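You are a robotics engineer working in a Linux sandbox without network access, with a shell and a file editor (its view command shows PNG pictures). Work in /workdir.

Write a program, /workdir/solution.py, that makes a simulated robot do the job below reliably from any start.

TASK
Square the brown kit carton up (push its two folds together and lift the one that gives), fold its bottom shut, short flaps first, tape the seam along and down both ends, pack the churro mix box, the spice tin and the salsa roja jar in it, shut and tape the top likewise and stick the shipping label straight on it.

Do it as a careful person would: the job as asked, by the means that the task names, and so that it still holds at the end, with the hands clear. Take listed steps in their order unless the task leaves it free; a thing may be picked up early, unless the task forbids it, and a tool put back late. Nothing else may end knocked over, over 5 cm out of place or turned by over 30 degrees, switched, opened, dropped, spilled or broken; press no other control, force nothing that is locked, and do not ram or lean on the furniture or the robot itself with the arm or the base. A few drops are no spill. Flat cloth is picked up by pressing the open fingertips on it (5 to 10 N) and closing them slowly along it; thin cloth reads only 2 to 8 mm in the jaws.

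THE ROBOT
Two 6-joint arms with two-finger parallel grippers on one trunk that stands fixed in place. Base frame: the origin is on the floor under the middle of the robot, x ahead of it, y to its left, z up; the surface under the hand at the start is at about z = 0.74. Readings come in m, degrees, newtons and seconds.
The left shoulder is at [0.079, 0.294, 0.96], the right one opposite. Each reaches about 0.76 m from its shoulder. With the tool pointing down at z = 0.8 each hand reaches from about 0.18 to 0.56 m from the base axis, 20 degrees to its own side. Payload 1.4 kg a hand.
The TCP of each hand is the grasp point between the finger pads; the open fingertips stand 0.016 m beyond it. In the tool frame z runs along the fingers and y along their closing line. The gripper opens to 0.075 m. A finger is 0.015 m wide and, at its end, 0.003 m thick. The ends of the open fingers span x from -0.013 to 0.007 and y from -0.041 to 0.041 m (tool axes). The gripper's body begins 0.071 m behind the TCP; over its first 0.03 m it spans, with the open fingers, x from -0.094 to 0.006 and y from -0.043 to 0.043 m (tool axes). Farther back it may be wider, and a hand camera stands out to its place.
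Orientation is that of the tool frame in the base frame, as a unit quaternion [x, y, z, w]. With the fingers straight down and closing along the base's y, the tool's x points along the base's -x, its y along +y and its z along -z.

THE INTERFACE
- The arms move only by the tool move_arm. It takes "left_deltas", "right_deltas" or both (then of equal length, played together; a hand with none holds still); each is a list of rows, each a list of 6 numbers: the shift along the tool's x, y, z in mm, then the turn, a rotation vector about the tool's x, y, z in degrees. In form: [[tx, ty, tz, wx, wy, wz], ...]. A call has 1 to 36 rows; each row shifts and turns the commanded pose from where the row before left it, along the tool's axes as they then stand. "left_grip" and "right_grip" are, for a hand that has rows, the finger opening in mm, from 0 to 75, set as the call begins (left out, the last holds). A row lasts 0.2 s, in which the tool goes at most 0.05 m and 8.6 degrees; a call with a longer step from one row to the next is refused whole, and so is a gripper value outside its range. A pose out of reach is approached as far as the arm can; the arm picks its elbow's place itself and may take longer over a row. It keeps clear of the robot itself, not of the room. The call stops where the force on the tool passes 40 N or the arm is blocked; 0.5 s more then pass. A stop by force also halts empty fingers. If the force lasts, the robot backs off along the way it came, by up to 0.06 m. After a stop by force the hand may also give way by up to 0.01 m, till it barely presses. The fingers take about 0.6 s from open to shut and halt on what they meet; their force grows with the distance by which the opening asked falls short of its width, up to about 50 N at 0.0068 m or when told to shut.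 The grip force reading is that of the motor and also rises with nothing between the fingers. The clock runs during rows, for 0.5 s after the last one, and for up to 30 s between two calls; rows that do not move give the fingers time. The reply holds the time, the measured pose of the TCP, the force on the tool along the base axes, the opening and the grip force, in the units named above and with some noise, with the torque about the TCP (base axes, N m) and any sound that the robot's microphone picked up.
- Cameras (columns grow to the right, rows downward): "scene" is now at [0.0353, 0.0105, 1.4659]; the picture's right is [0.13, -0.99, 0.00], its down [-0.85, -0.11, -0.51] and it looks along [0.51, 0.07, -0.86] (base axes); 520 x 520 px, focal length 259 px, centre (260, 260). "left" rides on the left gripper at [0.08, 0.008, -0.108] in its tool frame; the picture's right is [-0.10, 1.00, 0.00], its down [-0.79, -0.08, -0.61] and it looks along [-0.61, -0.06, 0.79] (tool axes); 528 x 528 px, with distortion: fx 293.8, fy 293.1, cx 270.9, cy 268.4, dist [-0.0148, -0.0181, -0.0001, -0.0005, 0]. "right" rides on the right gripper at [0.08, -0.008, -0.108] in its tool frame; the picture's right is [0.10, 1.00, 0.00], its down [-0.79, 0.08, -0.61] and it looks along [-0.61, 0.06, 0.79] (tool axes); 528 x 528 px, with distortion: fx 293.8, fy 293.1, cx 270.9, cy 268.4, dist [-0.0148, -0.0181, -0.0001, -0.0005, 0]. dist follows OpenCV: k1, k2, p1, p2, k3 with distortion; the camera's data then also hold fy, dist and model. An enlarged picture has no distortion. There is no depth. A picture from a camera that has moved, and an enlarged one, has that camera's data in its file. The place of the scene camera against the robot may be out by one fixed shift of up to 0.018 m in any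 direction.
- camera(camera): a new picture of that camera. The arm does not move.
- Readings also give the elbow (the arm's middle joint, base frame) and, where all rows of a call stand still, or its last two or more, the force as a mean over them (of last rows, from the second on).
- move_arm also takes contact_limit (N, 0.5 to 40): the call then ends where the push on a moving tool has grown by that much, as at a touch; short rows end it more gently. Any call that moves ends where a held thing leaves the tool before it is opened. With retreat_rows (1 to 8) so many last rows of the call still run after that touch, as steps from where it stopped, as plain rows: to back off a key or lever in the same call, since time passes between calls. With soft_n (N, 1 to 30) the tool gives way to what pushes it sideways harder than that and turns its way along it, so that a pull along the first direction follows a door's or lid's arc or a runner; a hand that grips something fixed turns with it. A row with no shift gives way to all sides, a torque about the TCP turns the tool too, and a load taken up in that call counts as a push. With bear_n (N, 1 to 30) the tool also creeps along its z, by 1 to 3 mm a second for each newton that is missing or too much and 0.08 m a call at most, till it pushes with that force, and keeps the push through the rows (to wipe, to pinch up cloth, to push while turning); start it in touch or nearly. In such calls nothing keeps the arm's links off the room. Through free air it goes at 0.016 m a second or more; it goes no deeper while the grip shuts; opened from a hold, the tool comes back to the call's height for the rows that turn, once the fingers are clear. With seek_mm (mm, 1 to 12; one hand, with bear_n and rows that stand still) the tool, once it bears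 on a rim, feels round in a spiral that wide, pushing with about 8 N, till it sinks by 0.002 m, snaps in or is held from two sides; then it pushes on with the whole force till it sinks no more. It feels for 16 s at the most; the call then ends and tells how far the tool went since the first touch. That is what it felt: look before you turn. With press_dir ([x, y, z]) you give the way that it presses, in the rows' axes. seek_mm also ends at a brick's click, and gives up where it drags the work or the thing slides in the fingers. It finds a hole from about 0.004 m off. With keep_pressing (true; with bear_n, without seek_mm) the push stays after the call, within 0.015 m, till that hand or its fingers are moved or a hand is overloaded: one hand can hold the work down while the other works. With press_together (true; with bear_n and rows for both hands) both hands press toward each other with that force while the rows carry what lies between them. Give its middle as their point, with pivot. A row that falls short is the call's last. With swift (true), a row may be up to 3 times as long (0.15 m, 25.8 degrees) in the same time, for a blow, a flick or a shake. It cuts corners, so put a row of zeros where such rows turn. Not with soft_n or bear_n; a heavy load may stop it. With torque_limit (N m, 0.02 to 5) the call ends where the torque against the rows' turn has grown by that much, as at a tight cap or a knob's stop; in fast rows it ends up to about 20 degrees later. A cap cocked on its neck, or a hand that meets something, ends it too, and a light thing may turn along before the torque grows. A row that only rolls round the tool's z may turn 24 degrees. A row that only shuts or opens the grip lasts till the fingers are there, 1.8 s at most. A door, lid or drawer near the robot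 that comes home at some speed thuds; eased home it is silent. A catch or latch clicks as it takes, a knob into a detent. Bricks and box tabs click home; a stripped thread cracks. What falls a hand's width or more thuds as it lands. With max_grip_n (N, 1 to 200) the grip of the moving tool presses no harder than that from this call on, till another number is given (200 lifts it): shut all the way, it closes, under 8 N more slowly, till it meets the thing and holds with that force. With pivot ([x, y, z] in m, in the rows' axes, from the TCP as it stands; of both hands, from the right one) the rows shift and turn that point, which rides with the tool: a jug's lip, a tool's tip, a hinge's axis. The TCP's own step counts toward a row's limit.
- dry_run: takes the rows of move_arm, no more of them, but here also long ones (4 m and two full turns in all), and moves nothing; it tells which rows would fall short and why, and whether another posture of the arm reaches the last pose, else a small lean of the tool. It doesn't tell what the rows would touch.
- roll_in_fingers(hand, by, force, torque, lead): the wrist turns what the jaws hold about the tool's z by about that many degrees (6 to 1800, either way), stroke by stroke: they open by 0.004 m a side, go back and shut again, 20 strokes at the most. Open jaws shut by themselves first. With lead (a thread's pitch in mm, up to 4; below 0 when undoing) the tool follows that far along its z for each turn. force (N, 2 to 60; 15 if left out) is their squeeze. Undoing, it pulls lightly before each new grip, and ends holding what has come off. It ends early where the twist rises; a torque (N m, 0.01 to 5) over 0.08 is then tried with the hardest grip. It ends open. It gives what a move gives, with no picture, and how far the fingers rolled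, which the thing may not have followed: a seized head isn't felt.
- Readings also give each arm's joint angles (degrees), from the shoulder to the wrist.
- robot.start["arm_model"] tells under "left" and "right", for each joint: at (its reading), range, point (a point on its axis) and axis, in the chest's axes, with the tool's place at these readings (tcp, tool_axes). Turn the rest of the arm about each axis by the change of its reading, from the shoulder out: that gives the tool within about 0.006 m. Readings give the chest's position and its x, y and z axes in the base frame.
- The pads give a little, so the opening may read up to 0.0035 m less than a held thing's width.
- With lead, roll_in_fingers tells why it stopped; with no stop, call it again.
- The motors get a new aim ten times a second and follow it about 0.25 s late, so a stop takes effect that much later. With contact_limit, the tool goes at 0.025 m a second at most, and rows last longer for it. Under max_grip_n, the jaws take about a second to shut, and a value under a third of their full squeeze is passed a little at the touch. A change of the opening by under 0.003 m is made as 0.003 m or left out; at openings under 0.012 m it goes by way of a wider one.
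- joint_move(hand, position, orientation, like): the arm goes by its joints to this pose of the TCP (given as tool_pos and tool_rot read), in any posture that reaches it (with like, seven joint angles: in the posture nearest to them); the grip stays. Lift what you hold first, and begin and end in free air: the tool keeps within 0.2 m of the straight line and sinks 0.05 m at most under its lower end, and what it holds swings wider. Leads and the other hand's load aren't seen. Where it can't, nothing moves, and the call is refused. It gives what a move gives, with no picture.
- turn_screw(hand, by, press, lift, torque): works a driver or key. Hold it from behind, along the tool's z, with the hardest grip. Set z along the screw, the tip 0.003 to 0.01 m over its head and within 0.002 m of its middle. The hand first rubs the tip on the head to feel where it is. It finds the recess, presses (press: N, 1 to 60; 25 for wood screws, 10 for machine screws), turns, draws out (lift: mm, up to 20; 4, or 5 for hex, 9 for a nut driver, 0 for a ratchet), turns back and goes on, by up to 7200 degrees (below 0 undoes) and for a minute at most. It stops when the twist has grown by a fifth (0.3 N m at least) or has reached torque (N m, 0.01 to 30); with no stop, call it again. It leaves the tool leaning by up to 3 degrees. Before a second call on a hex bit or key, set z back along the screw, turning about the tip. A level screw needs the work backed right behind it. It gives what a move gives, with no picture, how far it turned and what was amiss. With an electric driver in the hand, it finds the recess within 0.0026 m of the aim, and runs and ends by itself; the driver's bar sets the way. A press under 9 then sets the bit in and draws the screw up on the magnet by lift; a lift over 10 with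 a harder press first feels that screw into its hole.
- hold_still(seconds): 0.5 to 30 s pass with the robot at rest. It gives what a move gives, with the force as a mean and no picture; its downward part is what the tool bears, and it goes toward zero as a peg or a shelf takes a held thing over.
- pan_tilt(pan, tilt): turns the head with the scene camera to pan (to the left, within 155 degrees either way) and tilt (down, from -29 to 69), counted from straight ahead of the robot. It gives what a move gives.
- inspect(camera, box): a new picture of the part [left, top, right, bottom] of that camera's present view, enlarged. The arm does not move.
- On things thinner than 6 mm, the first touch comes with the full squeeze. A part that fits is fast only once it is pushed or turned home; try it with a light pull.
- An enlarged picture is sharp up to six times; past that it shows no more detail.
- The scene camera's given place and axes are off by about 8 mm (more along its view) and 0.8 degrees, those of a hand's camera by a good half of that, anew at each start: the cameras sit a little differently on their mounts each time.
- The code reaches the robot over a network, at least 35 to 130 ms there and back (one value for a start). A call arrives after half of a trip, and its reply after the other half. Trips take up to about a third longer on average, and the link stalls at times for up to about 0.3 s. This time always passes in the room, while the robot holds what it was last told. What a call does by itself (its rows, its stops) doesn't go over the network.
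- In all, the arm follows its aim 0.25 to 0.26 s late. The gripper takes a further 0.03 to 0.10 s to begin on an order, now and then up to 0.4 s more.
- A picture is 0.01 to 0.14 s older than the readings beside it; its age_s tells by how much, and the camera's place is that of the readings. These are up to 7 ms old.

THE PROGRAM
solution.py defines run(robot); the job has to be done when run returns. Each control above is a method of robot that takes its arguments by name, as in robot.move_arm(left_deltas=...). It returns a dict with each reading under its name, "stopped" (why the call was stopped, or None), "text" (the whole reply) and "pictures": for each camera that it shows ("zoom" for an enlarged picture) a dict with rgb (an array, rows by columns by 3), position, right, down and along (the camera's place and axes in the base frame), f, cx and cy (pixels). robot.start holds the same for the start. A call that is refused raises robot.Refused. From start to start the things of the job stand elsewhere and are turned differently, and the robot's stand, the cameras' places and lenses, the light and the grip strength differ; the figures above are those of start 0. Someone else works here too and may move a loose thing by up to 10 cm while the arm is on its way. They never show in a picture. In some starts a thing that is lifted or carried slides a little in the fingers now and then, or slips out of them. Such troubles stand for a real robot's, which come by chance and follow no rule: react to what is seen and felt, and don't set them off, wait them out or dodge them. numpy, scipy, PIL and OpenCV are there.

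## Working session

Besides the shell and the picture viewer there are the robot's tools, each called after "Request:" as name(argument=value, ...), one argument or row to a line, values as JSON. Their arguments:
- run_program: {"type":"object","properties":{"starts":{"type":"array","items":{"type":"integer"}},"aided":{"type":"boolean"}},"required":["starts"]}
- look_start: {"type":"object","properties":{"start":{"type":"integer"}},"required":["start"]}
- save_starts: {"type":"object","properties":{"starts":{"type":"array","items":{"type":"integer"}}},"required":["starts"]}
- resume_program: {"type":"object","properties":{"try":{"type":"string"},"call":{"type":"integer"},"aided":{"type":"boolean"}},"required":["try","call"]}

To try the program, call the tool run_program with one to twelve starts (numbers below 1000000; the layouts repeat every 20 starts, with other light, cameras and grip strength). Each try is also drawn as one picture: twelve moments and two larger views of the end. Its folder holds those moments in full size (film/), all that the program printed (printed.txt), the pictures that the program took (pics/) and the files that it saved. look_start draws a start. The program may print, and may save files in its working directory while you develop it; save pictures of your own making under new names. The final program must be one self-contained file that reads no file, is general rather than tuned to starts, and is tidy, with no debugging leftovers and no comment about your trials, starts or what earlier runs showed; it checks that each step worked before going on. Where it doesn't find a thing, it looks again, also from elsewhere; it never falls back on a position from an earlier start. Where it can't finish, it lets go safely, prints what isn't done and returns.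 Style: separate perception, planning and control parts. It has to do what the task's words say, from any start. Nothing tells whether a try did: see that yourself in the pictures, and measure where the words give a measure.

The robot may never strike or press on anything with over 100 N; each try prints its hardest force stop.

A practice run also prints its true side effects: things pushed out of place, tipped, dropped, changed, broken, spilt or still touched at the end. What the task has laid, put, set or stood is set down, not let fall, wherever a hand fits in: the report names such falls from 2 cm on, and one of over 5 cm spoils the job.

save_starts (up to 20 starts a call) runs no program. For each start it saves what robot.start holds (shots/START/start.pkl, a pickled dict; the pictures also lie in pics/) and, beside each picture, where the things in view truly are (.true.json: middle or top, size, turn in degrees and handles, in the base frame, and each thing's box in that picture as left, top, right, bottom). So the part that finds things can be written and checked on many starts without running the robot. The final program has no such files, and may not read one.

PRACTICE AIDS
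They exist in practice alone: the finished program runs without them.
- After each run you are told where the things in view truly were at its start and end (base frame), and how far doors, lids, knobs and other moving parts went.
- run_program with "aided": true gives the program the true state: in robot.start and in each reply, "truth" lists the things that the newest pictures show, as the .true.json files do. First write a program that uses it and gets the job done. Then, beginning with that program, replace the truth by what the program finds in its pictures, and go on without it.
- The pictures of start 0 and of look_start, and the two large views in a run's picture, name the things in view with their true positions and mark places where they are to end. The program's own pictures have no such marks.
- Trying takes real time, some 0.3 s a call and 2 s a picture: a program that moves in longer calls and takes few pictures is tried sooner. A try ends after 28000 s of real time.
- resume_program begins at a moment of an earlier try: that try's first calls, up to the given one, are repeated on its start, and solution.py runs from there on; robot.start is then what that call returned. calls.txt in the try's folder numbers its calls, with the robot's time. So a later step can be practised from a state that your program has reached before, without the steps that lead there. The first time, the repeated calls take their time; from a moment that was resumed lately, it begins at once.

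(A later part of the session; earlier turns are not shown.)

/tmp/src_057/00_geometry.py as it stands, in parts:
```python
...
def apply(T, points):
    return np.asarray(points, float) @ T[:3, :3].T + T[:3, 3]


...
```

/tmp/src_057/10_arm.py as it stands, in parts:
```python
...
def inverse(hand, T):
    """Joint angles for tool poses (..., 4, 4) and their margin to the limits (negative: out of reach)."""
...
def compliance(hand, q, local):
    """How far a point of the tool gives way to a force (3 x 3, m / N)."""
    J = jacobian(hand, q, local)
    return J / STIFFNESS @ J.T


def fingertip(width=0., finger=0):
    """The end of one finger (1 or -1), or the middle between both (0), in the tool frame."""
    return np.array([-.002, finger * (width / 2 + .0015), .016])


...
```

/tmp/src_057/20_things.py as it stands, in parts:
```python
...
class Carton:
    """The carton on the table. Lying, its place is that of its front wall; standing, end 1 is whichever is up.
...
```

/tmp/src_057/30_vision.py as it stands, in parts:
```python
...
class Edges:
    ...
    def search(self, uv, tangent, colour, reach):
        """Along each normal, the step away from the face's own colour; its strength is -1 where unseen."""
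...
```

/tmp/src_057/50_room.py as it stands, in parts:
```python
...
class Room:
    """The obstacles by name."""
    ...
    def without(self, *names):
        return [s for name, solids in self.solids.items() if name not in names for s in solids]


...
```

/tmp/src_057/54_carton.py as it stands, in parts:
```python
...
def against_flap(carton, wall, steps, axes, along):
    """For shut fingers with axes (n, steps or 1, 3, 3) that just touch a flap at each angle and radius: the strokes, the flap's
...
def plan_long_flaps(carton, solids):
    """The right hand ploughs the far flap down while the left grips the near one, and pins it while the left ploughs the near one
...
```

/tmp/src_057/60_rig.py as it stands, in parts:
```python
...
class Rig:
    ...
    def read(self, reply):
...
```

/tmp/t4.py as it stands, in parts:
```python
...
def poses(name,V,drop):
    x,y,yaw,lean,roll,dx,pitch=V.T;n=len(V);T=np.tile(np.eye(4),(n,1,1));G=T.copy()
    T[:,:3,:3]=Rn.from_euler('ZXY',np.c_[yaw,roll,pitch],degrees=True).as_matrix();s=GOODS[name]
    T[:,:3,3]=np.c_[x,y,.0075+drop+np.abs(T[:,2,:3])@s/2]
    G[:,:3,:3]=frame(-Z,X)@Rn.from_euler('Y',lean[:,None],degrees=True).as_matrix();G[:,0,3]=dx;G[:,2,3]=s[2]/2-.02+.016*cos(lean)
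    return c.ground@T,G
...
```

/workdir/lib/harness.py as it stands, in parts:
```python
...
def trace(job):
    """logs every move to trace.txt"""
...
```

View /workdir/runs/057_start1/film.png

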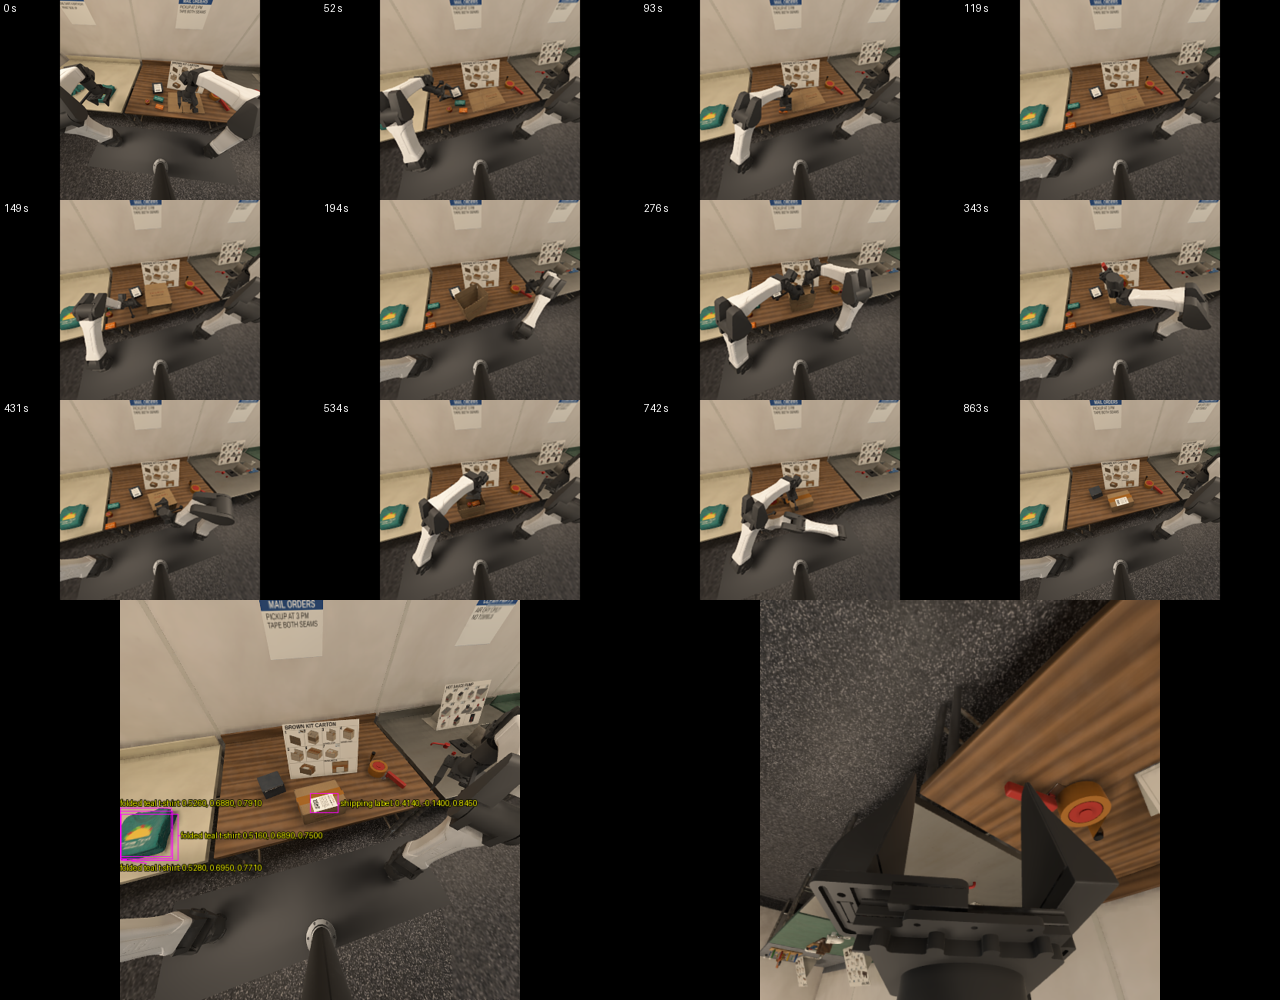

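```bash
cd /workdir; cat tt; cat /tmp/f1.py | head -50; ./tt 057 17 130 156
```

```text
#!/bin/sh
# ./tt RUN START FROM TO : trace lines
awk -v a=$3 -v b=$4 '$1>=a && $1<=b' runs/$1_start$2/trace.txt | sed 's/stopped in row/ROW/; s/; the commanded.*//; s/shut_long_flaps/slf/; s/overbend_short_flaps/over/; s/fold_short_flaps/fsf/; s/\/stroke//' | cut -d' ' -f1,3- | cut -c1-${W:-165}
import glob,re,sys
for f in sorted(glob.glob('runs/05[0-9]_start*/trace.txt')):
    L=open(f).read().splitlines()
    groups=[];cur=[]
    for i,l in enumerate(L):
        if 'shut_long_flaps/fold' in l: cur.append(l)
        elif cur: groups.append((cur,l));cur=[]
    for g,nxt in groups:
        def p(l):
            m={h:re.search(h+r'(?:\*[\d.]+)? lag\[([^\]]*)\] F\[[^\]]*\] w(\d+)',l) for h in 'LR'}
            fl=re.search(r'c\d+ \[([^\]]*)\]',l).group(1).split()
            return {h:m[h] and list(map(int,m[h].group(1).split())) for h in 'LR'},{h:m[h] and int(m[h].group(2)) for h in 'LR'},fl
        a=[p(l) for l in g]
        top='792]' in g[0] or '793]' in g[0]
        fa=[0,2][int(abs(int(a[-1][2][2])-int(a[0][2][2]))>abs(int(a[-1][2][0])-int(a[0][2][0])))]
        h='L' if 'L lag' in nxt and ('twist' in nxt or a[0][1]['L']==0) else 'R'
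        print(f[5:-10],g[0].split()[0],'top' if top else 'bot',h,' '.join('%s:%d,%d'%(x[2][fa],x[0][h][1],x[0][h][2]) for x in a[1:] if x[0][h])[:110],'->',p(nxt)[0][h],p(nxt)[2][fa])
130 seal/slf L lag[1 -1 -1] F[4 4 1] w60 | [371 -137 866] -87 90 c88 [-1 94 -1 88]  
131 seal/slf/grip L lag[0 -1 -2] F[0 1 0] w2 | [373 -136 866] -89 90 c87 [-0 94 -1 88]  
132 slf/fold L lag[0 -1 -3] F[-2 -3 1] w2 R lag[2 1 0] F[0 6 2] w0 | [373 -136 867] -89 90 c88 [-0 94 0 88]  
133 slf/fold L lag[-1 2 -2] F[2 -1 3] w3 R lag[4 -10 -13] F[-0 8 4] w0 | [374 -136 866] -90 90 c88 [-0 94 30 88]  
134 slf/fold L lag[-1 -0 -2] F[3 1 6] w3 R lag[3 -4 -11] F[0 9 4] w0 | [370 -136 866] -91 90 c88 [1 94 39 88]  
135 slf/fold L lag[-1 -3 -3] F[-0 -4 5] w3 R lag[2 7 -1] F[1 8 3] w0 | [367 -136 866] -91 89 c89 [2 94 43 88]  
136 slf/fold L lag[-1 -4 -3] F[-0 -4 3] w3 R lag[3 16 9] F[-0 8 4] w0 | [366 -136 866] -91 89 c89 [2 94 48 88]  
137 slf/fold L lag[-1 -1 -3] F[1 -2 4] w3 R lag[0 -10 -5] F[-1 -1 4] w0 | [369 -136 866] -91 90 c88 [0 94 76 88]  
138 slf/fold L lag[-2 23 -3] F[-3 -3 0] w2 R lag[0 -11 11] F[1 -6 9] w0 | [402 -134 866] -87 90 c87 [-5 94 12 88]  
139 seal/slf L lag[1 13 -1] F[1 3 0] w3 R lag[16 12 -31] F[-1 -4 5] w0 | [391 -135 867] -88 90 c88 [-3 104 -26 88]  
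140 seal/slf/grip L lag[1 7 -0] F[2 2 0] w30 R lag[26 -10 -53] F[-1 -0 3] w0 | [396 -152 866] -85 90 c89 [-1 119 -7 88]  
141 seal/slf L lag[2 0 5] F[-5 -7 -5] w30 R lag[26 -10 -54] F[-1 -1 3] w0 | [396 -152 866] -85 90 c89 [-1 119 -7 88]  
142 seal/slf L lag[2 -1 1] F[3 4 3] w0 R lag[26 -10 -54] F[-0 -1 2] w0 | [396 -153 866] -85 90 c89 [-1 119 -7 88]  
143 slf/fold L lag[2 -3 4] F[-0 -1 2] w0 R lag[27 -10 -54] F[-1 -1 2] w0 | [396 -153 866] -85 90 c89 [-1 119 -7 88]  
144 slf/fold L lag[-14 18 -16] F[-4 -6 -2] w0 R lag[31 -43 -62] F[-1 0 0] w0 | [403 -152 866] -103 90 c92 [2 118 -5 88]  
145 slf/fold L lag[-22 5 -36] F[3 4 1] w0 R lag[32 -34 -64] F[-0 3 1] w0 | [404 -152 866] -102 90 c90 [2 118 -5 88]  
146 slf/fold L lag[-13 20 -17] F[-3 -4 -1] w0 R lag[30 -42 -63] F[-0 -4 0] w0 | [402 -154 866] -103 90 c90 [2 118 -4 88]  
147 slf/fold L lag[-15 15 -23] F[-1 -2 -0] w0 R lag[32 -41 -63] F[-1 -4 -0] w0 | [402 -154 866] -103 90 c90 [2 117 -4 88]  
148 slf/fold L lag[-15 10 -22] F[-3 -4 -2] w0 R lag[32 -40 -63] F[-1 -1 1] w0 | [405 -157 866] -104 90 c92 [2 116 -4 88]  
149 slf/fold L lag[-13 1 -26] F[-4 -7 -1] w0 R lag[31 -33 -65] F[0 -6 -1] w0 | [407 -159 866] -105 90 c92 [2 114 -4 88]  
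150 slf/fold L lag[-11 6 -24] F[3 4 -0] w0 R lag[32 -36 -65] F[0 -6 1] w0 | [412 -161 866] -107 90 c92 [2 113 -3 88]  
151 slf/fold L lag[-15 -11 -33] F[-3 -3 -1] w0 R lag[32 -22 -65] F[-0 -2 0] w0 | [413 -161 866] -107 90 c91 [2 109 -3 88]  
152 seal/slf L lag[-24 -11 -44] F[3 5 3] w0 R lag[30 -25 -63] F[-2 2 2] w0 | [397 -192 866] -91 88 c87 [-12 104 -6 88]  
153 seal/slf L lag[-58 -49 -93] F[-5 -7 -0] w42 R lag[30 -22 -64] F[-1 -1 1] w0 | [396 -212 866] -82 90 c87 [-1 100 -6 88]  
154 slf/lift_off L lag[-58 -49 -93] F[-2 -3 -1] w42 R lag[1 -0 -4] F[-2 -5 -2] w0 | [397 -212 866] -82 90 c87 [-1 95 -5 88]  
155 back_off/relax L lag[2 0 3] F[3 5 -0] w42 R lag[0 1 -1] F[0 -1 -2] w0 | [397 -212 866] -82 90 c87 [-1 95 -5 88]  
156 let_go/back_off L lag[-1 1 -3] F[0 0 0] w42 | [397 -212 866] -82 90 c87 [-1 95 -5 88]  
```

```bash
cd /workdir; cat > /tmp/f2.py <<'EOF'
import glob,re,sys
for f in sorted(glob.glob('runs/%s_start*/trace.txt'%sys.argv[1])):
    L=open(f).read().splitlines()
    groups=[];cur=[]
    for i,l in enumerate(L):
        if 'shut_long_flaps/fold' in l: cur.append(l)
        elif cur: groups.append((cur,l));cur=[]
    for g,nxt in groups:
        def p(l):
            m={h:re.search(h+r'(?:\*[\d.]+)? lag\[([^\]]*)\] F\[[^\]]*\] w(\d+)',l) for h in 'LR'}
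            fl=re.search(r'c\d+ \[([^\]]*)\]',l).group(1).split()
            return {h:m[h] and list(map(int,m[h].group(1).split())) for h in 'LR'},{h:m[h] and int(m[h].group(2)) for h in 'LR'},fl
        try: a=[p(l) for l in g]
        except Exception as e: continue
        top='792]' in g[0] or '793]' in g[0]
        h='L' if a[0][1]['L']==0 and not 'grip' in L[L.index(g[0])-1] else 'R'
        fa=(0 if h=='R' else 2) if top else (2 if h=='R' else 0)
        try: print(f[14:-10],g[0].split()[0],'T' if top else 'b',h,'w%s'%a[0][1]['L'],' '.join('%s:%d,%d'%(x[2][fa],x[0][h][1],x[0][h][2]) for x in a[1:] if x[0][h])[:125],'->',p(nxt)[0][h],p(nxt)[2][fa])
        except Exception as e: print(f,e)
EOF
python /tmp/f2.py 057
```

```text
1 143 b R w2 26:-9,-13 38:-6,-12 42:4,-2 42:16,9 51:11,5 84:5,-1 -> [6, 6, -9] 90
1 154 b L w0 18:2,-7 31:-2,-8 38:-14,2 52:-2,-2 66:-5,0 78:-3,5 -> [9, -12, 0] 90
1 360 T R w2 31:-12,-18 41:-6,-15 44:4,-3 51:11,6 82:3,-2 -> [5, 4, -11] 90
1 371 T L w0 18:3,-6 32:-1,-5 48:-6,-3 62:-7,0 72:-6,7 -> [0, -13, -1] 90
10 143 b R w3 26:-12,-14 38:-8,-13 41:2,-4 42:14,8 57:4,0 80:0,-2 -> [7, 1, -13] 90
10 154 b L w0 18:2,-8 31:-2,-8 40:-10,3 51:-3,-3 64:-5,1 79:-3,2 -> [9, -11, -2] 90
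10 198 b R wNone 63:-12,-11 67:-2,-2 78:1,1 -> [2, 0, -13] 90
10 208 b L w0 58:5,-8 66:1,-1 77:-2,6 -> [2, -9, 0] 90
13 154 b R w3 27:-12,-15 39:-6,-14 42:5,-2 43:14,8 55:10,2 80:5,1 -> [6, 6, -9] 90
13 165 b L w0 20:2,-9 32:-2,-9 45:-9,-1 70:-8,-5 82:-6,1 -> [8, -14, 1] 90
14 150 b R w3 26:-8,-13 39:-6,-13 42:3,-2 49:11,7 68:-5,-5 44:-25,5 -> [17, -35, -47] 90
14 161 b L w0 3:14,-6 3:5,1 5:5,13 6:3,12 1:-25,-71 1:4,-40 1:-1,-37 -> [-23, -14, -42] -8
14 200 b R w2 63:-9,-10 68:-2,-3 80:3,4 -> [2, 3, -9] 90
14 208 b L w0 36:-10,3 41:-20,5 56:-15,-2 56:-14,-3 59:-12,-4 59:-12,-4 60:-12,-5 60:-12,-4 61:-11,-4 73:-10,4 -> [10, -18, -1] 90
14 289 b R wNone 60:-12,-12 66:-5,-3 76:6,5 -> [4, 4, -9] 90
14 299 b L w0 60:4,-8 70:0,-2 85:0,1 -> [1, -8, -1] 90
16 141 b R w2 31:-7,-11 40:0,-9 43:9,1 53:-1,-1 45:-23,-12 30:-27,-29 24:-22,-27 -24:20,-1 -5:-36,-36 -5:-35,-36 -5:-30,-33 -5:-28,-33 -5:- -> [-1, 0, 0] -5
16 184 b R wNone -4:-17,-21 -4:-14,-13 -4:-2,-9 -> [32, -17, -68] -4
16 201 b L w0 -51:19,-23 -51:8,-35 -51:23,-13 -51:15,-27 -51:19,-18 -51:12,-24 -51:0,-29 -51:10,-24 -51:-14,-36 -> [-39, -35, -67] -51
16 235 b R wNone -4:-17,-20 -4:-12,-13 -4:-1,-8 -> [33, -16, -67] -4
16 250 b L w0 -51:5,-12 -51:-4,-16 -51:6,-6 -51:-3,-20 -51:5,-9 -51:-9,-21 -> [-40, -34, -68] -51
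16 282 b R wNone -4:-16,-20 -4:-13,-12 -4:-2,-9 -> [32, -16, -67] -4
16 297 b L w0 -51:6,-13 -51:-5,-18 -51:6,-7 -51:-4,-19 -51:9,-5 -51:-8,-21 -51:11,-4 -51:-10,-22 -51:14,-2 -51:-14,-26 -51:20,-1 -51:-20,-3 -> [0, 1, 0] -51
17 132 b R w2 30:-10,-13 39:-4,-11 43:7,-1 48:16,9 76:-10,-5 12:-11,11 -> [16, 12, -31] -26
17 143 b L w0 2:18,-16 2:5,-36 2:20,-17 2:15,-23 2:10,-22 2:1,-26 2:6,-24 2:-11,-33 -> [-24, -11, -44] -12
17 175 b R w2 42:5,5 44:14,15 59:5,4 86:3,-1 -> [5, 4, -7] 90
17 184 b L w0 34:-12,6 38:-10,3 44:-21,4 63:-15,-5 63:-15,-5 64:-13,-5 65:-12,-5 65:-12,-5 67:-9,-5 80:-6,1 -> [6, -15, 0] 90
17 396 T R w3 34:-14,-15 42:-4,-12 45:6,1 60:6,4 83:-3,0 -> [4, -2, -9] 90
17 406 T L w0 17:2,-6 33:1,-7 46:-7,-3 64:-6,-2 71:-6,7 -> [1, -14, -1] 90
2 150 b R w3 31:-9,-12 41:-2,-10 49:3,-2 60:-13,-4 31:-32,-29 31:-20,-28 14:4,12 -> [14, -17, -20] 59
2 163 b L w0 -4:10,4 -2:5,11 -1:6,10 2:3,-46 2:10,-33 2:3,-22 2:-7,-31 -> [-25, -13, -41] -8
2 194 b R w2 64:-10,-12 70:-7,-6 85:-5,-1 -> [2, -5, -10] 90
2 202 b L w0 33:-6,6 41:-19,4 47:-16,1 48:-14,0 48:-14,0 48:-14,0 48:-14,-1 48:-14,-1 48:-14,-1 48:-14,-1 48:-14,-1 48:-14,-2 48:-14,-2 48 -> [5, -4, 6] 37
2 238 b R wNone 62:-10,-12 68:-3,-3 81:0,1 -> [3, 0, -10] 90
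2 248 b L w0 44:-7,-2 56:-9,4 78:-3,3 -> [8, -12, 0] 90
2 439 T R w3 32:-11,-14 43:-6,-12 59:-6,-9 27:-45,-34 27:-44,-34 27:-42,-34 27:-39,-33 27:-37,-32 27:-35,-32 27:-36,-32 27:-36,-32 27:-37, -> [10, -37, -33] 27
2 480 T R w3 43:-4,-7 48:7,0 55:11,9 59:6,5 81:-5,1 -> [2, -4, -11] 90
2 493 T L w0 18:3,-10 32:-1,-9 45:-7,-6 60:-8,-2 70:-5,5 -> [-1, -14, -2] 90
4 112 b R w3 29:-10,-11 38:-4,-9 41:6,2 56:11,5 85:3,-1 -> [5, 4, -8] 90
4 124 b L w0 17:0,-9 31:-2,-8 39:-12,1 52:-2,-4 66:-6,0 79:-3,4 -> [8, -14, 0] 90
4 329 T R w3 30:-11,-13 40:-5,-11 44:6,0 72:-12,-4 90:-27,-6 -> [6, -26, -9] 90
4 341 T L w0 16:3,-6 32:-1,-6 48:-5,-4 61:-7,0 64:-6,12 -> [5, -38, 5] 64
4 363 T R wNone 68:-11,-12 74:-8,-5 85:-9,0 -> [3, -10, -9] 90
4 374 T L w0 58:5,-6 67:1,-1 75:-1,6 -> [-1, -9, -2] 90
5 148 b R w2 32:-10,-13 40:-2,-10 42:7,1 54:12,8 78:-18,-9 33:-32,-29 18:-20,-24 -29:21,-4 -5:-34,-34 -5:-34,-35 -5:-28,-31 -5:-27,-33 -5: -> [-1, 0, 0] -5
5 186 b R wNone -5:-17,-20 -5:-12,-13 -5:-3,-9 -> [30, -15, -68] -5
5 213 b R wNone -5:-17,-20 -5:-13,-13 -5:-3,-10 -> [29, -15, -68] -5
5 228 b L w0 -6:20,-23 -6:9,-34 -6:22,-17 -6:13,-27 -6:17,-20 -6:0,-29 -6:11,-23 -6:-2,-35 -6:11,-23 -6:-5,-38 -6:14,-25 -6:-7,-38 -6:14,- -> [1, 0, 1] -6
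5 265 b R wNone -5:-17,-20 -5:-12,-12 -5:-2,-9 -> [30, -15, -67] -5
5 280 b L w0 -6:8,-12 -6:0,-15 -6:8,-8 -6:0,-12 -6:-1,-9 -> [-43, -29, -64] -6
6 143 b R w3 31:-10,-11 39:-2,-8 42:8,2 56:12,7 38:-34,-16 21:-26,-26 20:-23,-25 19:-21,-26 -29:19,-4 -> [19, 8, -38] -46
6 158 b L w0 2:16,-22 2:1,-43 2:26,-19 2:17,-25 4:12,-21 2:1,-31 2:3,-29 2:-8,-31 -> [-40, -30, -61] -2
6 191 b R w2 43:7,4 49:12,14 64:3,2 85:-2,0 -> [4, -1, -6] 90
6 200 b L w0 34:-10,9 42:-5,3 63:-3,1 73:-1,8 -> [4, -9, -1] 90
8 167 b R w2 30:-10,-14 39:-4,-11 42:7,-1 50:14,7 74:-8,-4 4:-8,9 -> [23, -7, -50] -28
8 178 b L w0 15:7,-9 17:2,-1 36:-4,-8 42:-18,-4 42:-18,-3 33:-1,-3 35:-8,-6 -> [-41, -33, -60] 20
8 200 b R wNone 41:0,5 21:-2,0 6:2,-16 -> [30, -21, -65] 6
8 210 b L w0 21:-3,-12 21:-6,-9 22:-5,-5 22:-6,-4 -> [-31, -42, -65] 19
9 140 b R w3 29:-9,-14 39:-3,-11 42:6,-1 51:14,7 78:-11,-8 11:-10,9 -> [18, 7, -46] -40
9 151 b L w0 2:19,-20 2:4,-38 2:22,-17 2:12,-26 2:15,-20 2:2,-26 2:8,-25 2:-10,-30 -> [-23, -11, -42] -9
9 183 b R wNone 36:-3,7 39:8,3 5:1,-17 -> [30, -14, -63] 5
9 193 b L w0 12:-3,-3 14:-12,-4 15:-13,-9 15:-14,-9 15:-14,-9 15:-14,-10 15:-14,-10 15:-14,-11 15:-14,-12 15:-14,-12 15:-14,-12 15:-14,-12 -> [0, -4, 3] 12
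9 227 b R w2 41:4,1 41:15,12 50:9,6 57:17,10 39:4,-5 20:0,0 -> [0, 0, 0] 20
9 251 b R w2 45:6,0 52:9,9 59:5,4 74:6,6 -> [-1, 4, -9] 90
9 260 b L w0 36:-15,2 45:-5,4 60:-2,7 77:2,5 -> [8, -8, -2] 90
9 434 T R w3 35:-16,-18 42:-4,-13 51:1,-3 77:-25,-13 36:-47,-37 36:-43,-36 36:-41,-35 36:-41,-36 36:-40,-35 36:-38,-35 36:-38,-34 36:-39,- -> [9, -38, -33] 36
9 466 T R w3 48:-9,-11 55:-1,-4 62:5,4 76:2,5 -> [-1, 1, -11] 90
9 476 T L w0 20:4,-11 34:0,-11 48:-6,-7 63:-5,-3 74:0,2 -> [0, -10, -5] 90
```

```bash
cd /workdir; python /tmp/f2.py 055 | grep " R " | cut -c1-150; diff <(sed -n '/^ALONG_SEAM/,/^def gun_pose/p' /tmp/src_055/54_carton.py) <(sed -n '/^ALONG_SEAM/,/^def gun_pose/p' src/54_carton.py) | cut -c1-220;  diff <(sed -n '/def fold(/,/def crease/p' /tmp/src_055/80_job.py) <(sed -n '/def fold(/,/def crease/p' src/80_job.py) | cut -c1-220
```

```text
0 123 b R w3 25:-9,-13 39:-6,-13 37:7,0 51:12,6 72:-11,-3 88:-12,-1 -> [2, -11, -6] 90
11 146 b R w2 20:-13,-16 33:-10,-13 33:2,-5 32:16,7 37:11,5 38:21,10 -> [27, 20, -44] 18
11 189 b R wNone 17:-15,-15 17:-11,-11 17:-4,-10 -> [31, -24, -56] 17
11 237 b R wNone 17:-16,-14 17:-11,-11 17:-3,-8 -> [32, -39, -62] 17
11 280 b R wNone -3:-15,-15 -3:-10,-11 -3:-4,-10 -> [31, -38, -64] -3
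12 153 b R w3 28:-7,-12 39:-3,-11 39:9,3 51:-1,0 76:-21,-5 78:-21,-7 80:-21,-10 81:-15,-10 90:3,-4 -> [3, 3, -6] 90
14 131 b R w3 25:-8,-12 39:-5,-12 39:5,0 55:10,3 82:1,0 -> [6, 2, -9] 90
14 182 b R wNone 90:-17,-14 90:-9,-8 90:1,-5 -> [5, 1, -9] 90
14 233 b R wNone 90:-18,-12 90:-7,-8 90:2,-5 -> [4, 2, -9] 90
14 299 b R wNone 90:-19,-13 90:-8,-9 90:1,-6 -> [5, 1, -9] 90
14 481 T R w3 27:-11,-12 38:-4,-11 44:5,-2 59:3,1 84:-5,-4 -> [4, -7, -13] 90
14 534 T R wNone 61:-9,-9 69:-3,-2 81:2,1 -> [6, -2, -13] 90
15 138 b R w3 30:-9,-12 39:-4,-10 39:10,1 61:6,4 88:-11,-2 -> [4, -8, -7] 90
15 340 T R w3 30:-9,-11 39:-1,-9 46:7,-1 59:8,4 87:-4,-4 -> [6, -6, -11] 90
17 120 b R w2 30:-11,-12 40:-4,-10 39:9,0 57:13,4 88:-8,-1 -> [4, -5, -7] 90
17 329 T R w3 32:-12,-13 38:-2,-7 46:7,0 62:5,3 90:-9,-7 -> [5, -8, -10] 90
17 420 T R wNone 90:-17,-12 90:-9,-8 90:2,-4 -> [7, -2, -10] 90
17 500 T R wNone 90:-18,-16 90:-12,-10 90:-4,-6 -> [7, -5, -10] 90
17 577 T R wNone 90:-18,-17 90:-12,-11 90:-5,-6 -> [4, -6, -10] 90
18 167 b R w2 23:-10,-13 37:-8,-13 35:5,-2 38:17,9 51:10,2 80:1,0 -> [7, 3, -10] 90
19 124 b R w3 29:-9,-11 40:-3,-10 40:8,1 63:4,4 89:-10,-1 -> [4, -7, -6] 90
19 323 T R w3 31:-9,-10 39:1,-7 49:5,0 73:-7,-4 90:-16,-8 -> [4, -17, -10] 90
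19 357 T R wNone 66:-9,-10 74:-5,-3 89:-9,-4 -> [4, -10, -10] 90
19 391 T R wNone 65:-8,-9 74:-3,-4 88:-5,-3 -> [4, -7, -10] 90
19 425 T R wNone 65:-8,-9 74:-5,-4 89:-8,-4 -> [4, -9, -10] 90
2 142 b R w3 29:-8,-9 41:-3,-9 51:0,-2 72:-13,-4 75:-16,-8 76:-15,-10 90:-6,-7 -> [4, -6, -9] 90
2 332 T R w3 32:-8,-11 41:-1,-8 52:3,-2 67:-2,-1 88:-16,-10 -> [6, -16, -14] 90
2 366 T R wNone 61:-10,-10 69:-6,-5 84:-9,-3 -> [4, -10, -15] 90
2 402 T R wNone 61:-9,-11 69:-6,-5 84:-9,-4 -> [6, -10, -15] 90
2 437 T R wNone 59:-11,-9 69:-7,-5 83:-7,-3 -> [6, -9, -15] 90
3 98 b R w2 27:-9,-12 38:-4,-11 37:7,1 52:14,6 68:-6,-1 85:-9,-1 -> [5, -7, -9] 90
4 129 b R w3 30:-8,-13 39:-4,-10 39:10,0 64:0,3 87:-11,-2 -> [3, -10, -7] 90
4 215 b R wNone 90:-16,-13 90:-8,-8 90:0,-4 -> [5, 0, -7] 90
4 419 T R w3 28:-10,-10 38:-1,-9 41:9,0 60:7,2 86:-3,-4 -> [5, -5, -11] 90
7 131 b R w3 27:-8,-12 39:-3,-11 38:8,3 44:7,0 63:5,3 88:-7,-1 -> [3, -5, -5] 90
33c33
<     axes = np.concatenate([R @ np.array([rot(X, roll * share) for share in (1, 1, 1, .7, .35, 0)]) @ pins[:, None] for roll in (0, 15, 30)])
---
>     axes = np.concatenate([R @ np.array([rot(X, roll * share) for share in (1, 1, 1, 1, .8, 0)]) @ pins[:, None] for roll in (0, 15, 30, 42)])
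37,38c37,40
<     merits = touching(RIGHT, right[:, [*range(count + 1), count - 1]],
<                       [boards(angle + 25, 0) for angle, _ in PLOUGHING] + [boards(0, 0), boards(90, 25) + boards(90, 45) + boards(90, 65)], solids)
---
>     merits = touching(RIGHT, right, [boards(angle + 25, 0) for angle, _ in PLOUGHING] + [boards(0, 0)], solids)
>     swinging = sheets([carton.but(long=angle).faces()[9] for angle in (30, 45)])
>     passing = clearance(*arm_balls(RIGHT, inverse(RIGHT, right[:, count - 1])[0], hand_balls(0)), swinging)
>     merits = np.minimum(merits, (passing - .014) / .018)
8,10c8,11
<         origin, sway, force = rig.lag(other), np.zeros(3), (least + .5) * pushes[k]
<         for _ in range(len(poses) + 7):
<             paths = {hand: [Aim(shifted(leaning_into(poses[k], pushes[k], .007), sway), force)]}
---
>         inward, last = unit(pushes[0] * [1, 1, 0]), len(poses) - 1
>         origin, sway, farther, force = rig.lag(other), np.zeros(3), 0., (least + .5) * pushes[k]
>         for _ in range(len(poses) + 9):
>             paths = {hand: [Aim(shifted(leaning_into(poses[k], pushes[k], .007), sway + farther * inward), force)]}
17,18c18,19
<             if k == len(poses) - 1:
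<                 return sway
---
>             if k == last and lag @ (inward - Z) < .019:
>                 return sway + farther * inward
21,22c22,26
<             k += int(lag @ pushes[k] < .009 and abs(lag @ np.cross(pushes[k], self.carton.lid[:3, 0])) < .012)
<             force = pushing * pushes[k] + aside / max(1, np.linalg.norm(aside) / 4)
---
>             if k == last:  # the tip has slid down the flap toward its crease
>                 k, farther, pushing, aside = last - 2, farther + .01, least, 0 * Z
>             else:
>                 k += int(lag @ pushes[k] < .009 and abs(lag @ np.cross(pushes[k], self.carton.lid[:3, 0])) < .012)
>             force = pushing * pushes[k] + aside / max(1, np.linalg.norm(aside) / (2 if k == last else 4))
```

```bash
cd /workdir; cat /tmp/src_055/*.py > /tmp/core055.py; cat > /tmp/q2.py <<'EOF'
import sys; sys.path.insert(0,'lib'); sys.path.insert(0,'/tmp')
import importlib
import numpy as np
np.set_printoptions(precision=2,suppress=True,linewidth=160)
for mod in sys.argv[1:]:
  m=importlib.import_module(mod); globals().update(vars(m))
  room=Room()
  for st,place in ((ON_FLAPS,(.445,-.14,-88)),(ON_BOTTOM,(.445,-.14,-88))):
    c=Carton(place,st,short=90)
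    (grip,poses,pushes,spr),score=plan_long_flaps(c,room.without())
    print(mod,st,round(score,2))
    R=c.lid[:3,:3]
    for h in (RIGHT,):
        P=poses[h][:6]
        s,n,off,pu=against_flap(c,"back" if h==LEFT else "front",PLOUGHING,P[None,:,:3,:3],ALONG_SEAM[h])
        for k in range(6):
            print(h,PLOUGHING[k][0],'z',R.T@P[k][:3,2],'x',R.T@P[k][:3,0],'off',round(off[0,k]*1000),'push',R.T@pu[0,k],'tip',1000*apply(inv(c.lid),apply(P[k],fingertip())).round(3), 'C',(1000*R.T@compliance(h,inverse(h,P[k])[0],fingertip())@R)[1:,1:].ravel())
EOF
python /tmp/q2.py core055 core
```

```text
core055 on its open flaps 0.7
right 0 z [-0.45  0.52 -0.73] x [-0.36 -0.85 -0.39] off 25 push [ 0.   -0.71 -0.7 ] tip [ 15. 104.  60.] C [5.56 2.73 2.73 6.41]
right 18 z [-0.45  0.52 -0.73] x [-0.36 -0.85 -0.39] off 18 push [ 0.   -0.72 -0.7 ] tip [15. 78. 60.] C [5.63 2.8  2.8  6.13]
right 36 z [-0.45  0.52 -0.73] x [-0.36 -0.85 -0.39] off 11 push [ 0.   -0.72 -0.7 ] tip [15. 55. 52.] C [5.71 2.91 2.91 5.87]
right 54 z [-0.45  0.4  -0.8 ] x [-0.36 -0.9  -0.25] off 7 push [ 0.   -0.59 -0.81] tip [15. 37. 41.] C [6.21 2.35 2.35 4.89]
right 72 z [-0.45  0.25 -0.86] x [-0.36 -0.93 -0.08] off 4 push [ 0.   -0.31 -0.95] tip [15. 24. 25.] C [6.51 1.53 1.53 4.1 ]
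right 90 z [-0.45  0.09 -0.89] x [-0.36 -0.93  0.09] off 2 push [ 0. -0. -1.] tip [15. 22.  6.] C [6.46 0.63 0.63 3.76]
core055 on its shut bottom 0.72
right 0 z [-0.51  0.48 -0.72] x [-0.36 -0.87 -0.33] off 24 push [ 0.   -0.7  -0.71] tip [ 15. 102.  60.] C [5.89 2.96 2.96 6.08]
right 18 z [-0.51  0.48 -0.72] x [-0.36 -0.87 -0.33] off 17 push [ 0.   -0.71 -0.7 ] tip [15. 77. 60.] C [5.98 2.99 2.99 5.77]
right 36 z [-0.51  0.48 -0.72] x [-0.36 -0.87 -0.33] off 10 push [ 0.   -0.74 -0.67] tip [15. 55. 52.] C [6.11 3.07 3.07 5.48]
right 54 z [-0.51  0.42 -0.75] x [-0.36 -0.9  -0.26] off 7 push [ 0.   -0.59 -0.81] tip [15. 37. 41.] C [6.41 2.83 2.83 4.93]
right 72 z [-0.51  0.35 -0.79] x [-0.36 -0.92 -0.18] off 5 push [ 0.   -0.31 -0.95] tip [15. 24. 26.] C [6.7  2.52 2.52 4.45]
right 90 z [-0.51  0.28 -0.82] x [-0.36 -0.93 -0.09] off 2 push [ 0. -0. -1.] tip [15. 22.  6.] C [6.93 2.2  2.2  4.13]
core on its open flaps 0.56
right 0 z [-0.45  0.52 -0.73] x [-0.36 -0.85 -0.39] off 25 push [ 0.   -0.71 -0.7 ] tip [ 15. 104.  60.] C [5.56 2.73 2.73 6.41]
right 18 z [-0.45  0.52 -0.73] x [-0.36 -0.85 -0.39] off 18 push [ 0.   -0.72 -0.7 ] tip [15. 78. 60.] C [5.63 2.8  2.8  6.13]
right 36 z [-0.45  0.52 -0.73] x [-0.36 -0.85 -0.39] off 11 push [ 0.   -0.72 -0.7 ] tip [15. 55. 52.] C [5.71 2.91 2.91 5.87]
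right 54 z [-0.45  0.52 -0.73] x [-0.36 -0.85 -0.39] off 7 push [ 0.   -0.59 -0.81] tip [15. 37. 41.] C [5.81 3.04 3.04 5.67]
right 72 z [-0.45  0.44 -0.78] x [-0.36 -0.88 -0.3 ] off 6 push [ 0.   -0.31 -0.95] tip [15. 25. 26.] C [6.21 2.74 2.74 4.99]
right 90 z [-0.45  0.09 -0.89] x [-0.36 -0.93  0.09] off 2 push [ 0. -0. -1.] tip [15. 22.  6.] C [6.46 0.63 0.63 3.76]
core on its shut bottom 0.66
right 0 z [-0.3   0.61 -0.74] x [-0.38 -0.78 -0.49] off 27 push [ 0.   -0.69 -0.72] tip [ 15. 105.  60.] C [6.05 4.26 4.26 6.82]
right 18 z [-0.3   0.61 -0.74] x [-0.38 -0.78 -0.49] off 19 push [ 0.   -0.7  -0.71] tip [15. 79. 60.] C [6.12 4.27 4.27 6.5 ]
right 36 z [-0.3   0.61 -0.74] x [-0.38 -0.78 -0.49] off 12 push [ 0.   -0.67 -0.74] tip [15. 56. 53.] C [6.22 4.35 4.35 6.21]
right 54 z [-0.3   0.61 -0.74] x [-0.38 -0.78 -0.49] off 7 push [ 0.   -0.59 -0.81] tip [15. 37. 41.] C [6.35 4.43 4.43 5.96]
right 72 z [-0.3   0.49 -0.82] x [-0.38 -0.85 -0.37] off 6 push [ 0.   -0.31 -0.95] tip [15. 25. 26.] C [7.1  3.91 3.91 4.88]
right 90 z [-0.3  -0.04 -0.95] x [-0.38 -0.91  0.16] off 2 push [ 0. -0. -1.] tip [15. 22.  5.] C [7.18 0.28 0.28 3.33]
```

```bash
cd /workdir; for a in "1 320 329" "1 338 346" "17 355 363" "6 376 384" "6 393 401" "4 298 310"; do echo "-- $a"; ./tt 057 $a | grep -v "see\|travel" | cut -c1-130; done
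```

```text
-- 1 320 329
321 fsf/over L lag[1 1 5] F[-1 0 6] w0 R lag[-1 -1 1] F[0 1 7] w0 | [489 -82 792] -75 90 c87 [0 75 0 76]  
322 fsf/over L lag[4 2 1] F[4 0 4] w0 R lag[-5 -1 -1] F[-3 -0 4] w0 | [489 -82 792] -75 90 c87 [0 101 0 101]  
323 fsf/over L lag[-5 0 -8] F[2 -0 1] w0 R lag[-5 -1 -3] F[-2 -1 3] w0 | [489 -82 792] -75 90 c87 [0 129 0 138]  
324 fsf/over L lag[4 0 5] F[8 2 3] w0 R lag[-14 -0 10] F[-6 5 7] w0 | [489 -82 792] -75 90 c87 [0 141 0 153]  
325 fsf/over L lag[3 0 5] F[10 1 3] w0 R lag[-14 -0 9] F[-8 -3 7] w0 | [489 -82 792] -75 90 c87 [0 141 0 153]  
328 fsf/over L lag[-1 -0 1] F[-5 -3 -3] w0 R lag[-3 0 -4] F[-1 -3 -1] w0 | [489 -82 792] -75 90 c87 [0 85 0 92]  
329 back_off/relax L lag[-0 0 0] F[-1 -0 0] w0 R lag[-1 1 -1] F[0 0 0] w0 | [489 -82 792] -75 90 c87 [0 85 0 92]  
-- 1 338 346
338 fsf/over L lag[-4 0 -2] F[6 4 1] w0 R lag[-1 0 -0] F[-2 -4 3] w0 | [489 -82 792] -75 90 c87 [-0 129 0 137]  
339 fsf/over L lag[3 -0 7] F[-1 -2 4] w0 R lag[-9 1 10] F[-4 -3 7] w0 | [489 -82 792] -75 90 c87 [-0 141 0 153]  
340 fsf/over L lag[3 0 7] F[8 2 4] w0 R lag[-7 1 10] F[-5 4 7] w0 | [489 -82 792] -75 90 c87 [-0 141 0 153]  
342 fsf/over L lag[-1 -2 0] F[-7 -5 -3] w0 R lag[-3 1 -4] F[0 4 0] w0 | [489 -82 792] -75 90 c87 [-0 85 0 92]  
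-- 17 355 363
356 fsf/over L lag[3 2 3] F[-1 -1 5] w0 R lag[1 -1 4] F[0 4 4] w0 | [487 -79 792] -75 90 c88 [1 75 -0 78]  
357 fsf/over L lag[8 3 1] F[2 0 3] w0 R lag[-2 -1 -1] F[-3 0 5] w0 | [487 -79 792] -75 90 c88 [1 104 -0 100]  
358 fsf/over L lag[1 2 -5] F[6 2 1] w0 R lag[-0 -1 -2] F[-4 -4 2] w0 | [487 -79 792] -75 90 c88 [1 131 -0 133]  
359 fsf/over L lag[6 1 3] F[8 2 2] w0 R lag[-11 -0 11] F[-6 4 8] w0 | [487 -79 792] -75 90 c88 [1 141 -0 153]  
360 fsf/over L lag[4 2 3] F[5 -2 3] w0 R lag[-11 -0 11] F[-8 -2 8] w0 | [487 -79 792] -75 90 c88 [1 141 -0 153]  
363 fsf/over L lag[1 -3 -3] F[-5 -4 -3] w0 R lag[-0 -1 -3] F[-1 -0 -1] w0 | [487 -79 792] -75 90 c88 [1 85 -0 92]  
-- 6 376 384
376 fsf/over L lag[2 3 -1] F[-7 -6 4] w0 R lag[-3 -1 1] F[1 -2 5] w0 | [533 -92 792] -84 90 c88 [1 79 -1 80]  
378 fsf/over L lag[6 3 -3] F[-3 -7 2] w0 R lag[-6 -1 0] F[-2 1 3] w0 | [533 -92 792] -84 90 c88 [1 100 -1 104]  
379 fsf/over L lag[5 2 -6] F[5 3 2] w0 R lag[-1 -2 0] F[-2 0 3] w0 | [533 -92 792] -84 90 c88 [1 127 -1 131]  
380 fsf/over L lag[8 2 1] F[1 -1 2] w0 R lag[-11 -1 11] F[-5 5 6] w0 | [533 -92 792] -84 90 c88 [1 141 -1 152]  
381 fsf/over L lag[7 2 1] F[8 1 2] w0 R lag[-10 -2 11] F[-8 1 7] w0 | [533 -92 792] -84 90 c88 [1 141 -1 152]  
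384 fsf/over L lag[1 -1 1] F[-6 -8 -3] w0 R lag[1 -1 -2] F[-0 3 0] w0 | [533 -92 792] -84 90 c88 [1 85 -1 92]  
-- 6 393 401
394 fsf/over L lag[-4 -1 -14] F[5 4 2] w0 R lag[-0 -2 -8] F[-0 2 1] w0 | [533 -92 792] -84 90 c88 [1 89 -1 96]  
395 fsf/over L lag[-2 0 -10] F[-4 -5 0] w0 R lag[-1 -2 -1] F[-1 -2 2] w0 | [533 -92 792] -84 90 c88 [1 105 -1 117]  
396 fsf/over L lag[-3 1 -5] F[5 4 1] w0 R lag[-0 -1 2] F[-2 1 2] w0 | [533 -92 792] -84 90 c88 [1 128 -1 136]  
397 fsf/over L lag[4 0 5] F[7 3 4] w0 R lag[-11 -1 13] F[-5 -6 6] w0 | [533 -92 792] -84 90 c88 [1 141 -1 154]  
398 fsf/over L lag[3 -1 4] F[5 -1 2] w0 R lag[-10 -1 13] F[-7 5 8] w0 | [533 -92 792] -84 90 c88 [1 141 -1 154]  
401 fsf/over L lag[-1 -3 1] F[-7 -7 -2] w0 R lag[-1 0 -3] F[1 -1 -0] w0 | [533 -92 792] -84 90 c88 [1 85 -1 93]  
-- 4 298 310
301 fsf/over L lag[-2 -0 5] F[-3 -1 2] w0 R lag[6 -2 3] F[5 -3 2] w0 | [477 -46 792] -96 90 c87 [1 47 -0 46]  
303 fsf/over L lag[3 0 4] F[-3 -4 3] w0 R lag[0 -2 1] F[1 -0 5] w0 | [477 -46 792] -96 90 c87 [0 77 -0 74]  
305 fsf/over L lag[5 0 2] F[3 0 2] w0 R lag[-3 -1 -1] F[-2 -3 3] w0 | [477 -46 792] -96 90 c87 [0 100 -0 97]  
306 fsf/over L lag[-1 -2 -1] F[4 1 2] w0 R lag[-0 -1 -1] F[-3 -1 2] w0 | [477 -46 792] -96 90 c87 [0 126 -0 130]  
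307 fsf/over L lag[3 -2 6] F[7 3 5] w0 R lag[-6 -1 7] F[-5 1 6] w0 | [477 -46 792] -96 90 c87 [0 141 -0 155]  
308 fsf/over L lag[2 -3 6] F[7 1 5] w0 R lag[-5 -2 7] F[-6 0 7] w0 | [477 -46 792] -96 90 c87 [0 141 -0 155]  
```

```bash
cd /workdir; ./tt 057 10 160 182 | cut -c1-200; grep -n "^\[1[67][0-9]" runs/057_start10/log.txt | cut -c1-170; tail -30 runs/057_start10/log.txt | cut -c1-150; ls runs/057_start10
```

```text
160 slf/fold L lag[3 -3 2] F[-1 -6 5] w0 R lag[6 3 -13] F[-1 2 16] w0 | [364 -144 866] -89 90 c88 [79 91 90 90]  
161 seal/slf L lag[9 -11 -2] F[1 -3 10] w0 R lag[6 5 -13] F[-1 -1 14] w0 | [364 -144 866] -89 90 c88 [90 91 90 90]  
162 seal/slf L lag[7 -10 -4] F[1 -4 15] w42 R lag[7 8 -13] F[-0 1 15] w0 | [367 -144 866] -89 90 c88 [90 91 90 90]  
163 slf/lift_off L lag[7 -10 -4] F[1 -3 17] w42 R lag[1 -0 -3] F[1 -9 -3] w0 | [367 -144 866] -89 90 c88 [90 91 90 90]  
165 look_from/travel/grip L lag[8 -10 -4] F[1 -3 16] w42 R lag[1 -0 -2] F[-1 0 -1] w75 | [367 -144 866] -89 90 c88 [90 91 90 90]  
166 sight_carton/look_from/travel L lag[8 -10 -4] F[0 -2 17] w42 R lag[-1 -3 -2] F[-1 1 3] w75 | [367 -144 866] -89 90 c88 [90 91 90 90]  
168 take_gun/take/travel L lag[8 -10 -4] F[2 -2 18] w42 R lag[-0 1 -4] F[-6 -8 -1] w75 | [367 -144 866] -89 90 c88 [90 91 90 90]  
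170 take_gun/take L lag[8 -10 -4] F[2 -3 16] w42 R lag[2 2 3] F[0 0 1] w75 | [367 -144 866] -89 90 c88 [90 91 90 90]  
171 take_gun/take/grip L lag[8 -10 -4] F[3 -2 17] w42 R lag[1 -1 -1] F[1 1 -1] w22 | [367 -144 866] -89 90 c88 [90 91 90 90]  
172 take_gun/take L lag[8 -10 -4] F[3 -3 17] w42 R lag[-1 1 -4] F[-5 -9 -4] w22 | [367 -144 866] -89 90 c88 [90 91 90 90]  
173 tape/come/travel L lag[8 -10 -4] F[2 -2 17] w42 R lag[3 0 2] F[1 1 -5] w22 | [367 -144 866] -89 90 c88 [90 91 90 90]  
175 come/glide R lag[0 0 0] F[-1 0 -1] w22 | [367 -146 866] -89 90 c88 [90 91 90 90] heard: rip ROW 1 (right hand): the arm was blocked
176 back_off/relax L lag[0 0 0] F[-0 0 -0] w42 R lag[0 0 0] F[0 -0 -2] w22 | [367 -146 866] -89 90 c88 [89 91 90 90]  ROW 2 (right hand): the arm was blocked
177 back_off/relax L lag[0 0 0] F[-1 -1 1] w42 R lag[0 0 0] F[0 0 -0] w22 | [367 -146 866] -89 90 c88 [86 91 86 90]  ROW 2 (right hand): the arm was blocked
178 back_off/relax L lag[-0 -0 -0] F[-0 -1 2] w42 R lag[1 1 9] F[0 3 -2] w22 | [367 -146 866] -89 90 c88 [82 91 84 89]  
179 let_go/back_off L lag[-0 -1 0] F[-3 -4 -1] w42 | [367 -146 866] -89 90 c88 [81 91 80 89]  
180 let_go/back_off R lag[-0 0 7] F[-0 -2 -8] w22 | [366 -146 866] -89 90 c88 [53 91 53 89] heard: rip 
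181 let_go/back_off L lag[0 -1 -2] F[-5 -9 -3] w42 | [366 -146 866] -89 90 c88 [53 91 53 89]  
182 let_go/back_off R lag[-3 -3 10] F[1 1 -5] w22 | [366 -146 866] -89 90 c88 [53 91 53 89]  
32:[164 301s]  see seal/measure_for_taping 0.53 on its op [432 -147 -90] c92 [90 90 90 90] err [-12 -4 -1] c88 [90 91 90 90]
33:[167 304s]  see seal/measure_for_taping 0.52 on its op [432 -151 -90] c93 [90 90 90 90] err [-12 -9 -1] c88 [90 91 90 90]
34:[169 307s]  confirm tape  True [486 -560 45] [-19 -9 -1]
35:[174 316s] sight [] 0  at [100 2 49] true [113 6 45] box[12 9 1] F [-1 -1 -0] e [-1 -1 -3]
37:[175]  text: stops so far: 1
38:[175 318s] FAIL tape/come/glide/stroke stopped in row 1 (right hand): the arm was blocked; the commanded pose is now the measured one
40:[176]  text: stops so far: 2
41:[176 319s] FAIL let_go/back_off/relax/stroke stopped in row 2 (right hand): the arm was blocked; the commanded pose is now the measured one
43:[177 321s] FAIL let_go/back_off/relax/stroke stopped in row 2 (right hand): the arm was blocked; the commanded pose is now the measured one
[175 318s] FAIL tape/come/glide/stroke stopped in row 1 (right hand): the arm was blocked; the commanded pose is now the measured one
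  !stopped move_arm stopped in row 2 (right hand): the arm was blocked; the commanded pose is now the measured one
[176]  text: stops so far: 2
[176 319s] FAIL let_go/back_off/relax/stroke stopped in row 2 (right hand): the arm was blocked; the commanded pose is now the measured one
  !stopped move_arm stopped in row 2 (right hand): the arm was blocked; the commanded pose is now the measured one
[177 321s] FAIL let_go/back_off/relax/stroke stopped in row 2 (right hand): the arm was blocked; the commanded pose is now the measured one
[190 340s]  confirm tape  True [488 -559 45] [-20 -6 -1]
[192 342s]  see whole/recover 0.72 on its op [430 -147 -91] c92 [90 90 50 50] err [-13 -3 -2] c88 [53 91 53 89]
[195 351s]  see shut_long_flaps/expect_carton 0.67 on its op [430 -147 -91] c91 [90 90 50 50] err [-13 -2 -2] c88 [53 91 53 89]
[203 360s]  see seal/shut_long_flaps 0.70 on its op [418 -149 -91] c93 [90 90 50 50] err [-14 -4 -1] c88 [53 91 90 90]
[215 376s]  see seal/measure_for_taping 0.59 on its op [422 -150 -92] c93 [90 90 90 90] err [-12 -5 -2] c88 [90 92 90 91]
[218 380s]  see seal/measure_for_taping 0.56 on its op [422 -154 -93] c92 [90 90 90 90] err [-13 -9 -3] c88 [90 92 90 91]
[220 383s]  confirm tape  True [492 -564 45] [-16 -11 -1]
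[225 392s] sight [] 0  at [99 -1 52] true [114 -1 48] box[13 9 3] F [-0 1 -0] e [1 -1 -1]
  !stopped move_arm stopped in row 1 (right hand): the arm was blocked; the commanded pose is now the measured one
[226 394s] FAIL tape/come/glide/stroke stopped in row 1 (right hand): the arm was blocked; the commanded pose is now the measured one
Traceback (most recent call last):
  File "/workdir/lib/core.py", line 2025, in stroke
    self.send(self.paced({hand: poses + poses[-1:] * rest for hand, poses in commands.items()}), openings, **options)
    ~~~~~~~~~^^^^^^^^^^^^^^^^^^^^^^^^^^^^^^^^^^^^^^^^^^^^^^^^^^^^^^^^^^^^^^^^^^^^^^^^^^^^^^^^^^^^^^^^^^^^^^^^^^^^^^^^
  File "/workdir/lib/harness.py", line 74, in logged
    try: send(rig,commands,*a,**k)
         ~~~~^^^^^^^^^^^^^^^^^^^^^
  File "/workdir/lib/core.py", line 1980, in send
    raise Stopped(stop)
core.Stopped: stopped in row 1 (right hand): the arm was blocked; the commanded pose is now the measured one
[238 411s]  confirm tape  True [493 -562 46] [-19 -6 -1]
[241 416s]  confirm tape  True [491 -565 47] [-21 -9 -0]
[250 428s]  confirm tape  True [346 -479 -12] [-24 -0 -1]
[252 430s] end
calls.txt
ck_0.pkl
ck_1.pkl
ck_2.pkl
film
film.png
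log.txt
pics
printed.txt
solution.py
trace.txt
view_004.pkl
view_005.pkl
view_006.pkl
view_008.pkl
view_009.pkl
view_011.pkl
view_012.pkl
view_014.pkl
view_015.pkl
view_017.pkl
view_018.pkl
view_020.pkl
view_021.pkl
view_024.pkl
view_034.pkl
view_037.pkl
view_046.pkl
view_049.pkl
view_052.pkl
view_055.pkl
view_063.pkl
view_067.pkl
view_073.pkl
view_077.pkl
view_086.pkl
view_089.pkl
view_095.pkl
view_099.pkl
view_106.pkl
view_108.pkl
view_115.pkl
view_118.pkl
view_127.pkl
view_131.pkl
view_137.pkl
view_140.pkl
view_164.pkl
view_167.pkl
view_169.pkl
view_174.pkl
view_190.pkl
view_192.pkl
view_195.pkl
view_203.pkl
view_215.pkl
view_218.pkl
view_220.pkl
view_225.pkl
view_238.pkl
view_241.pkl
view_250.pkl
```

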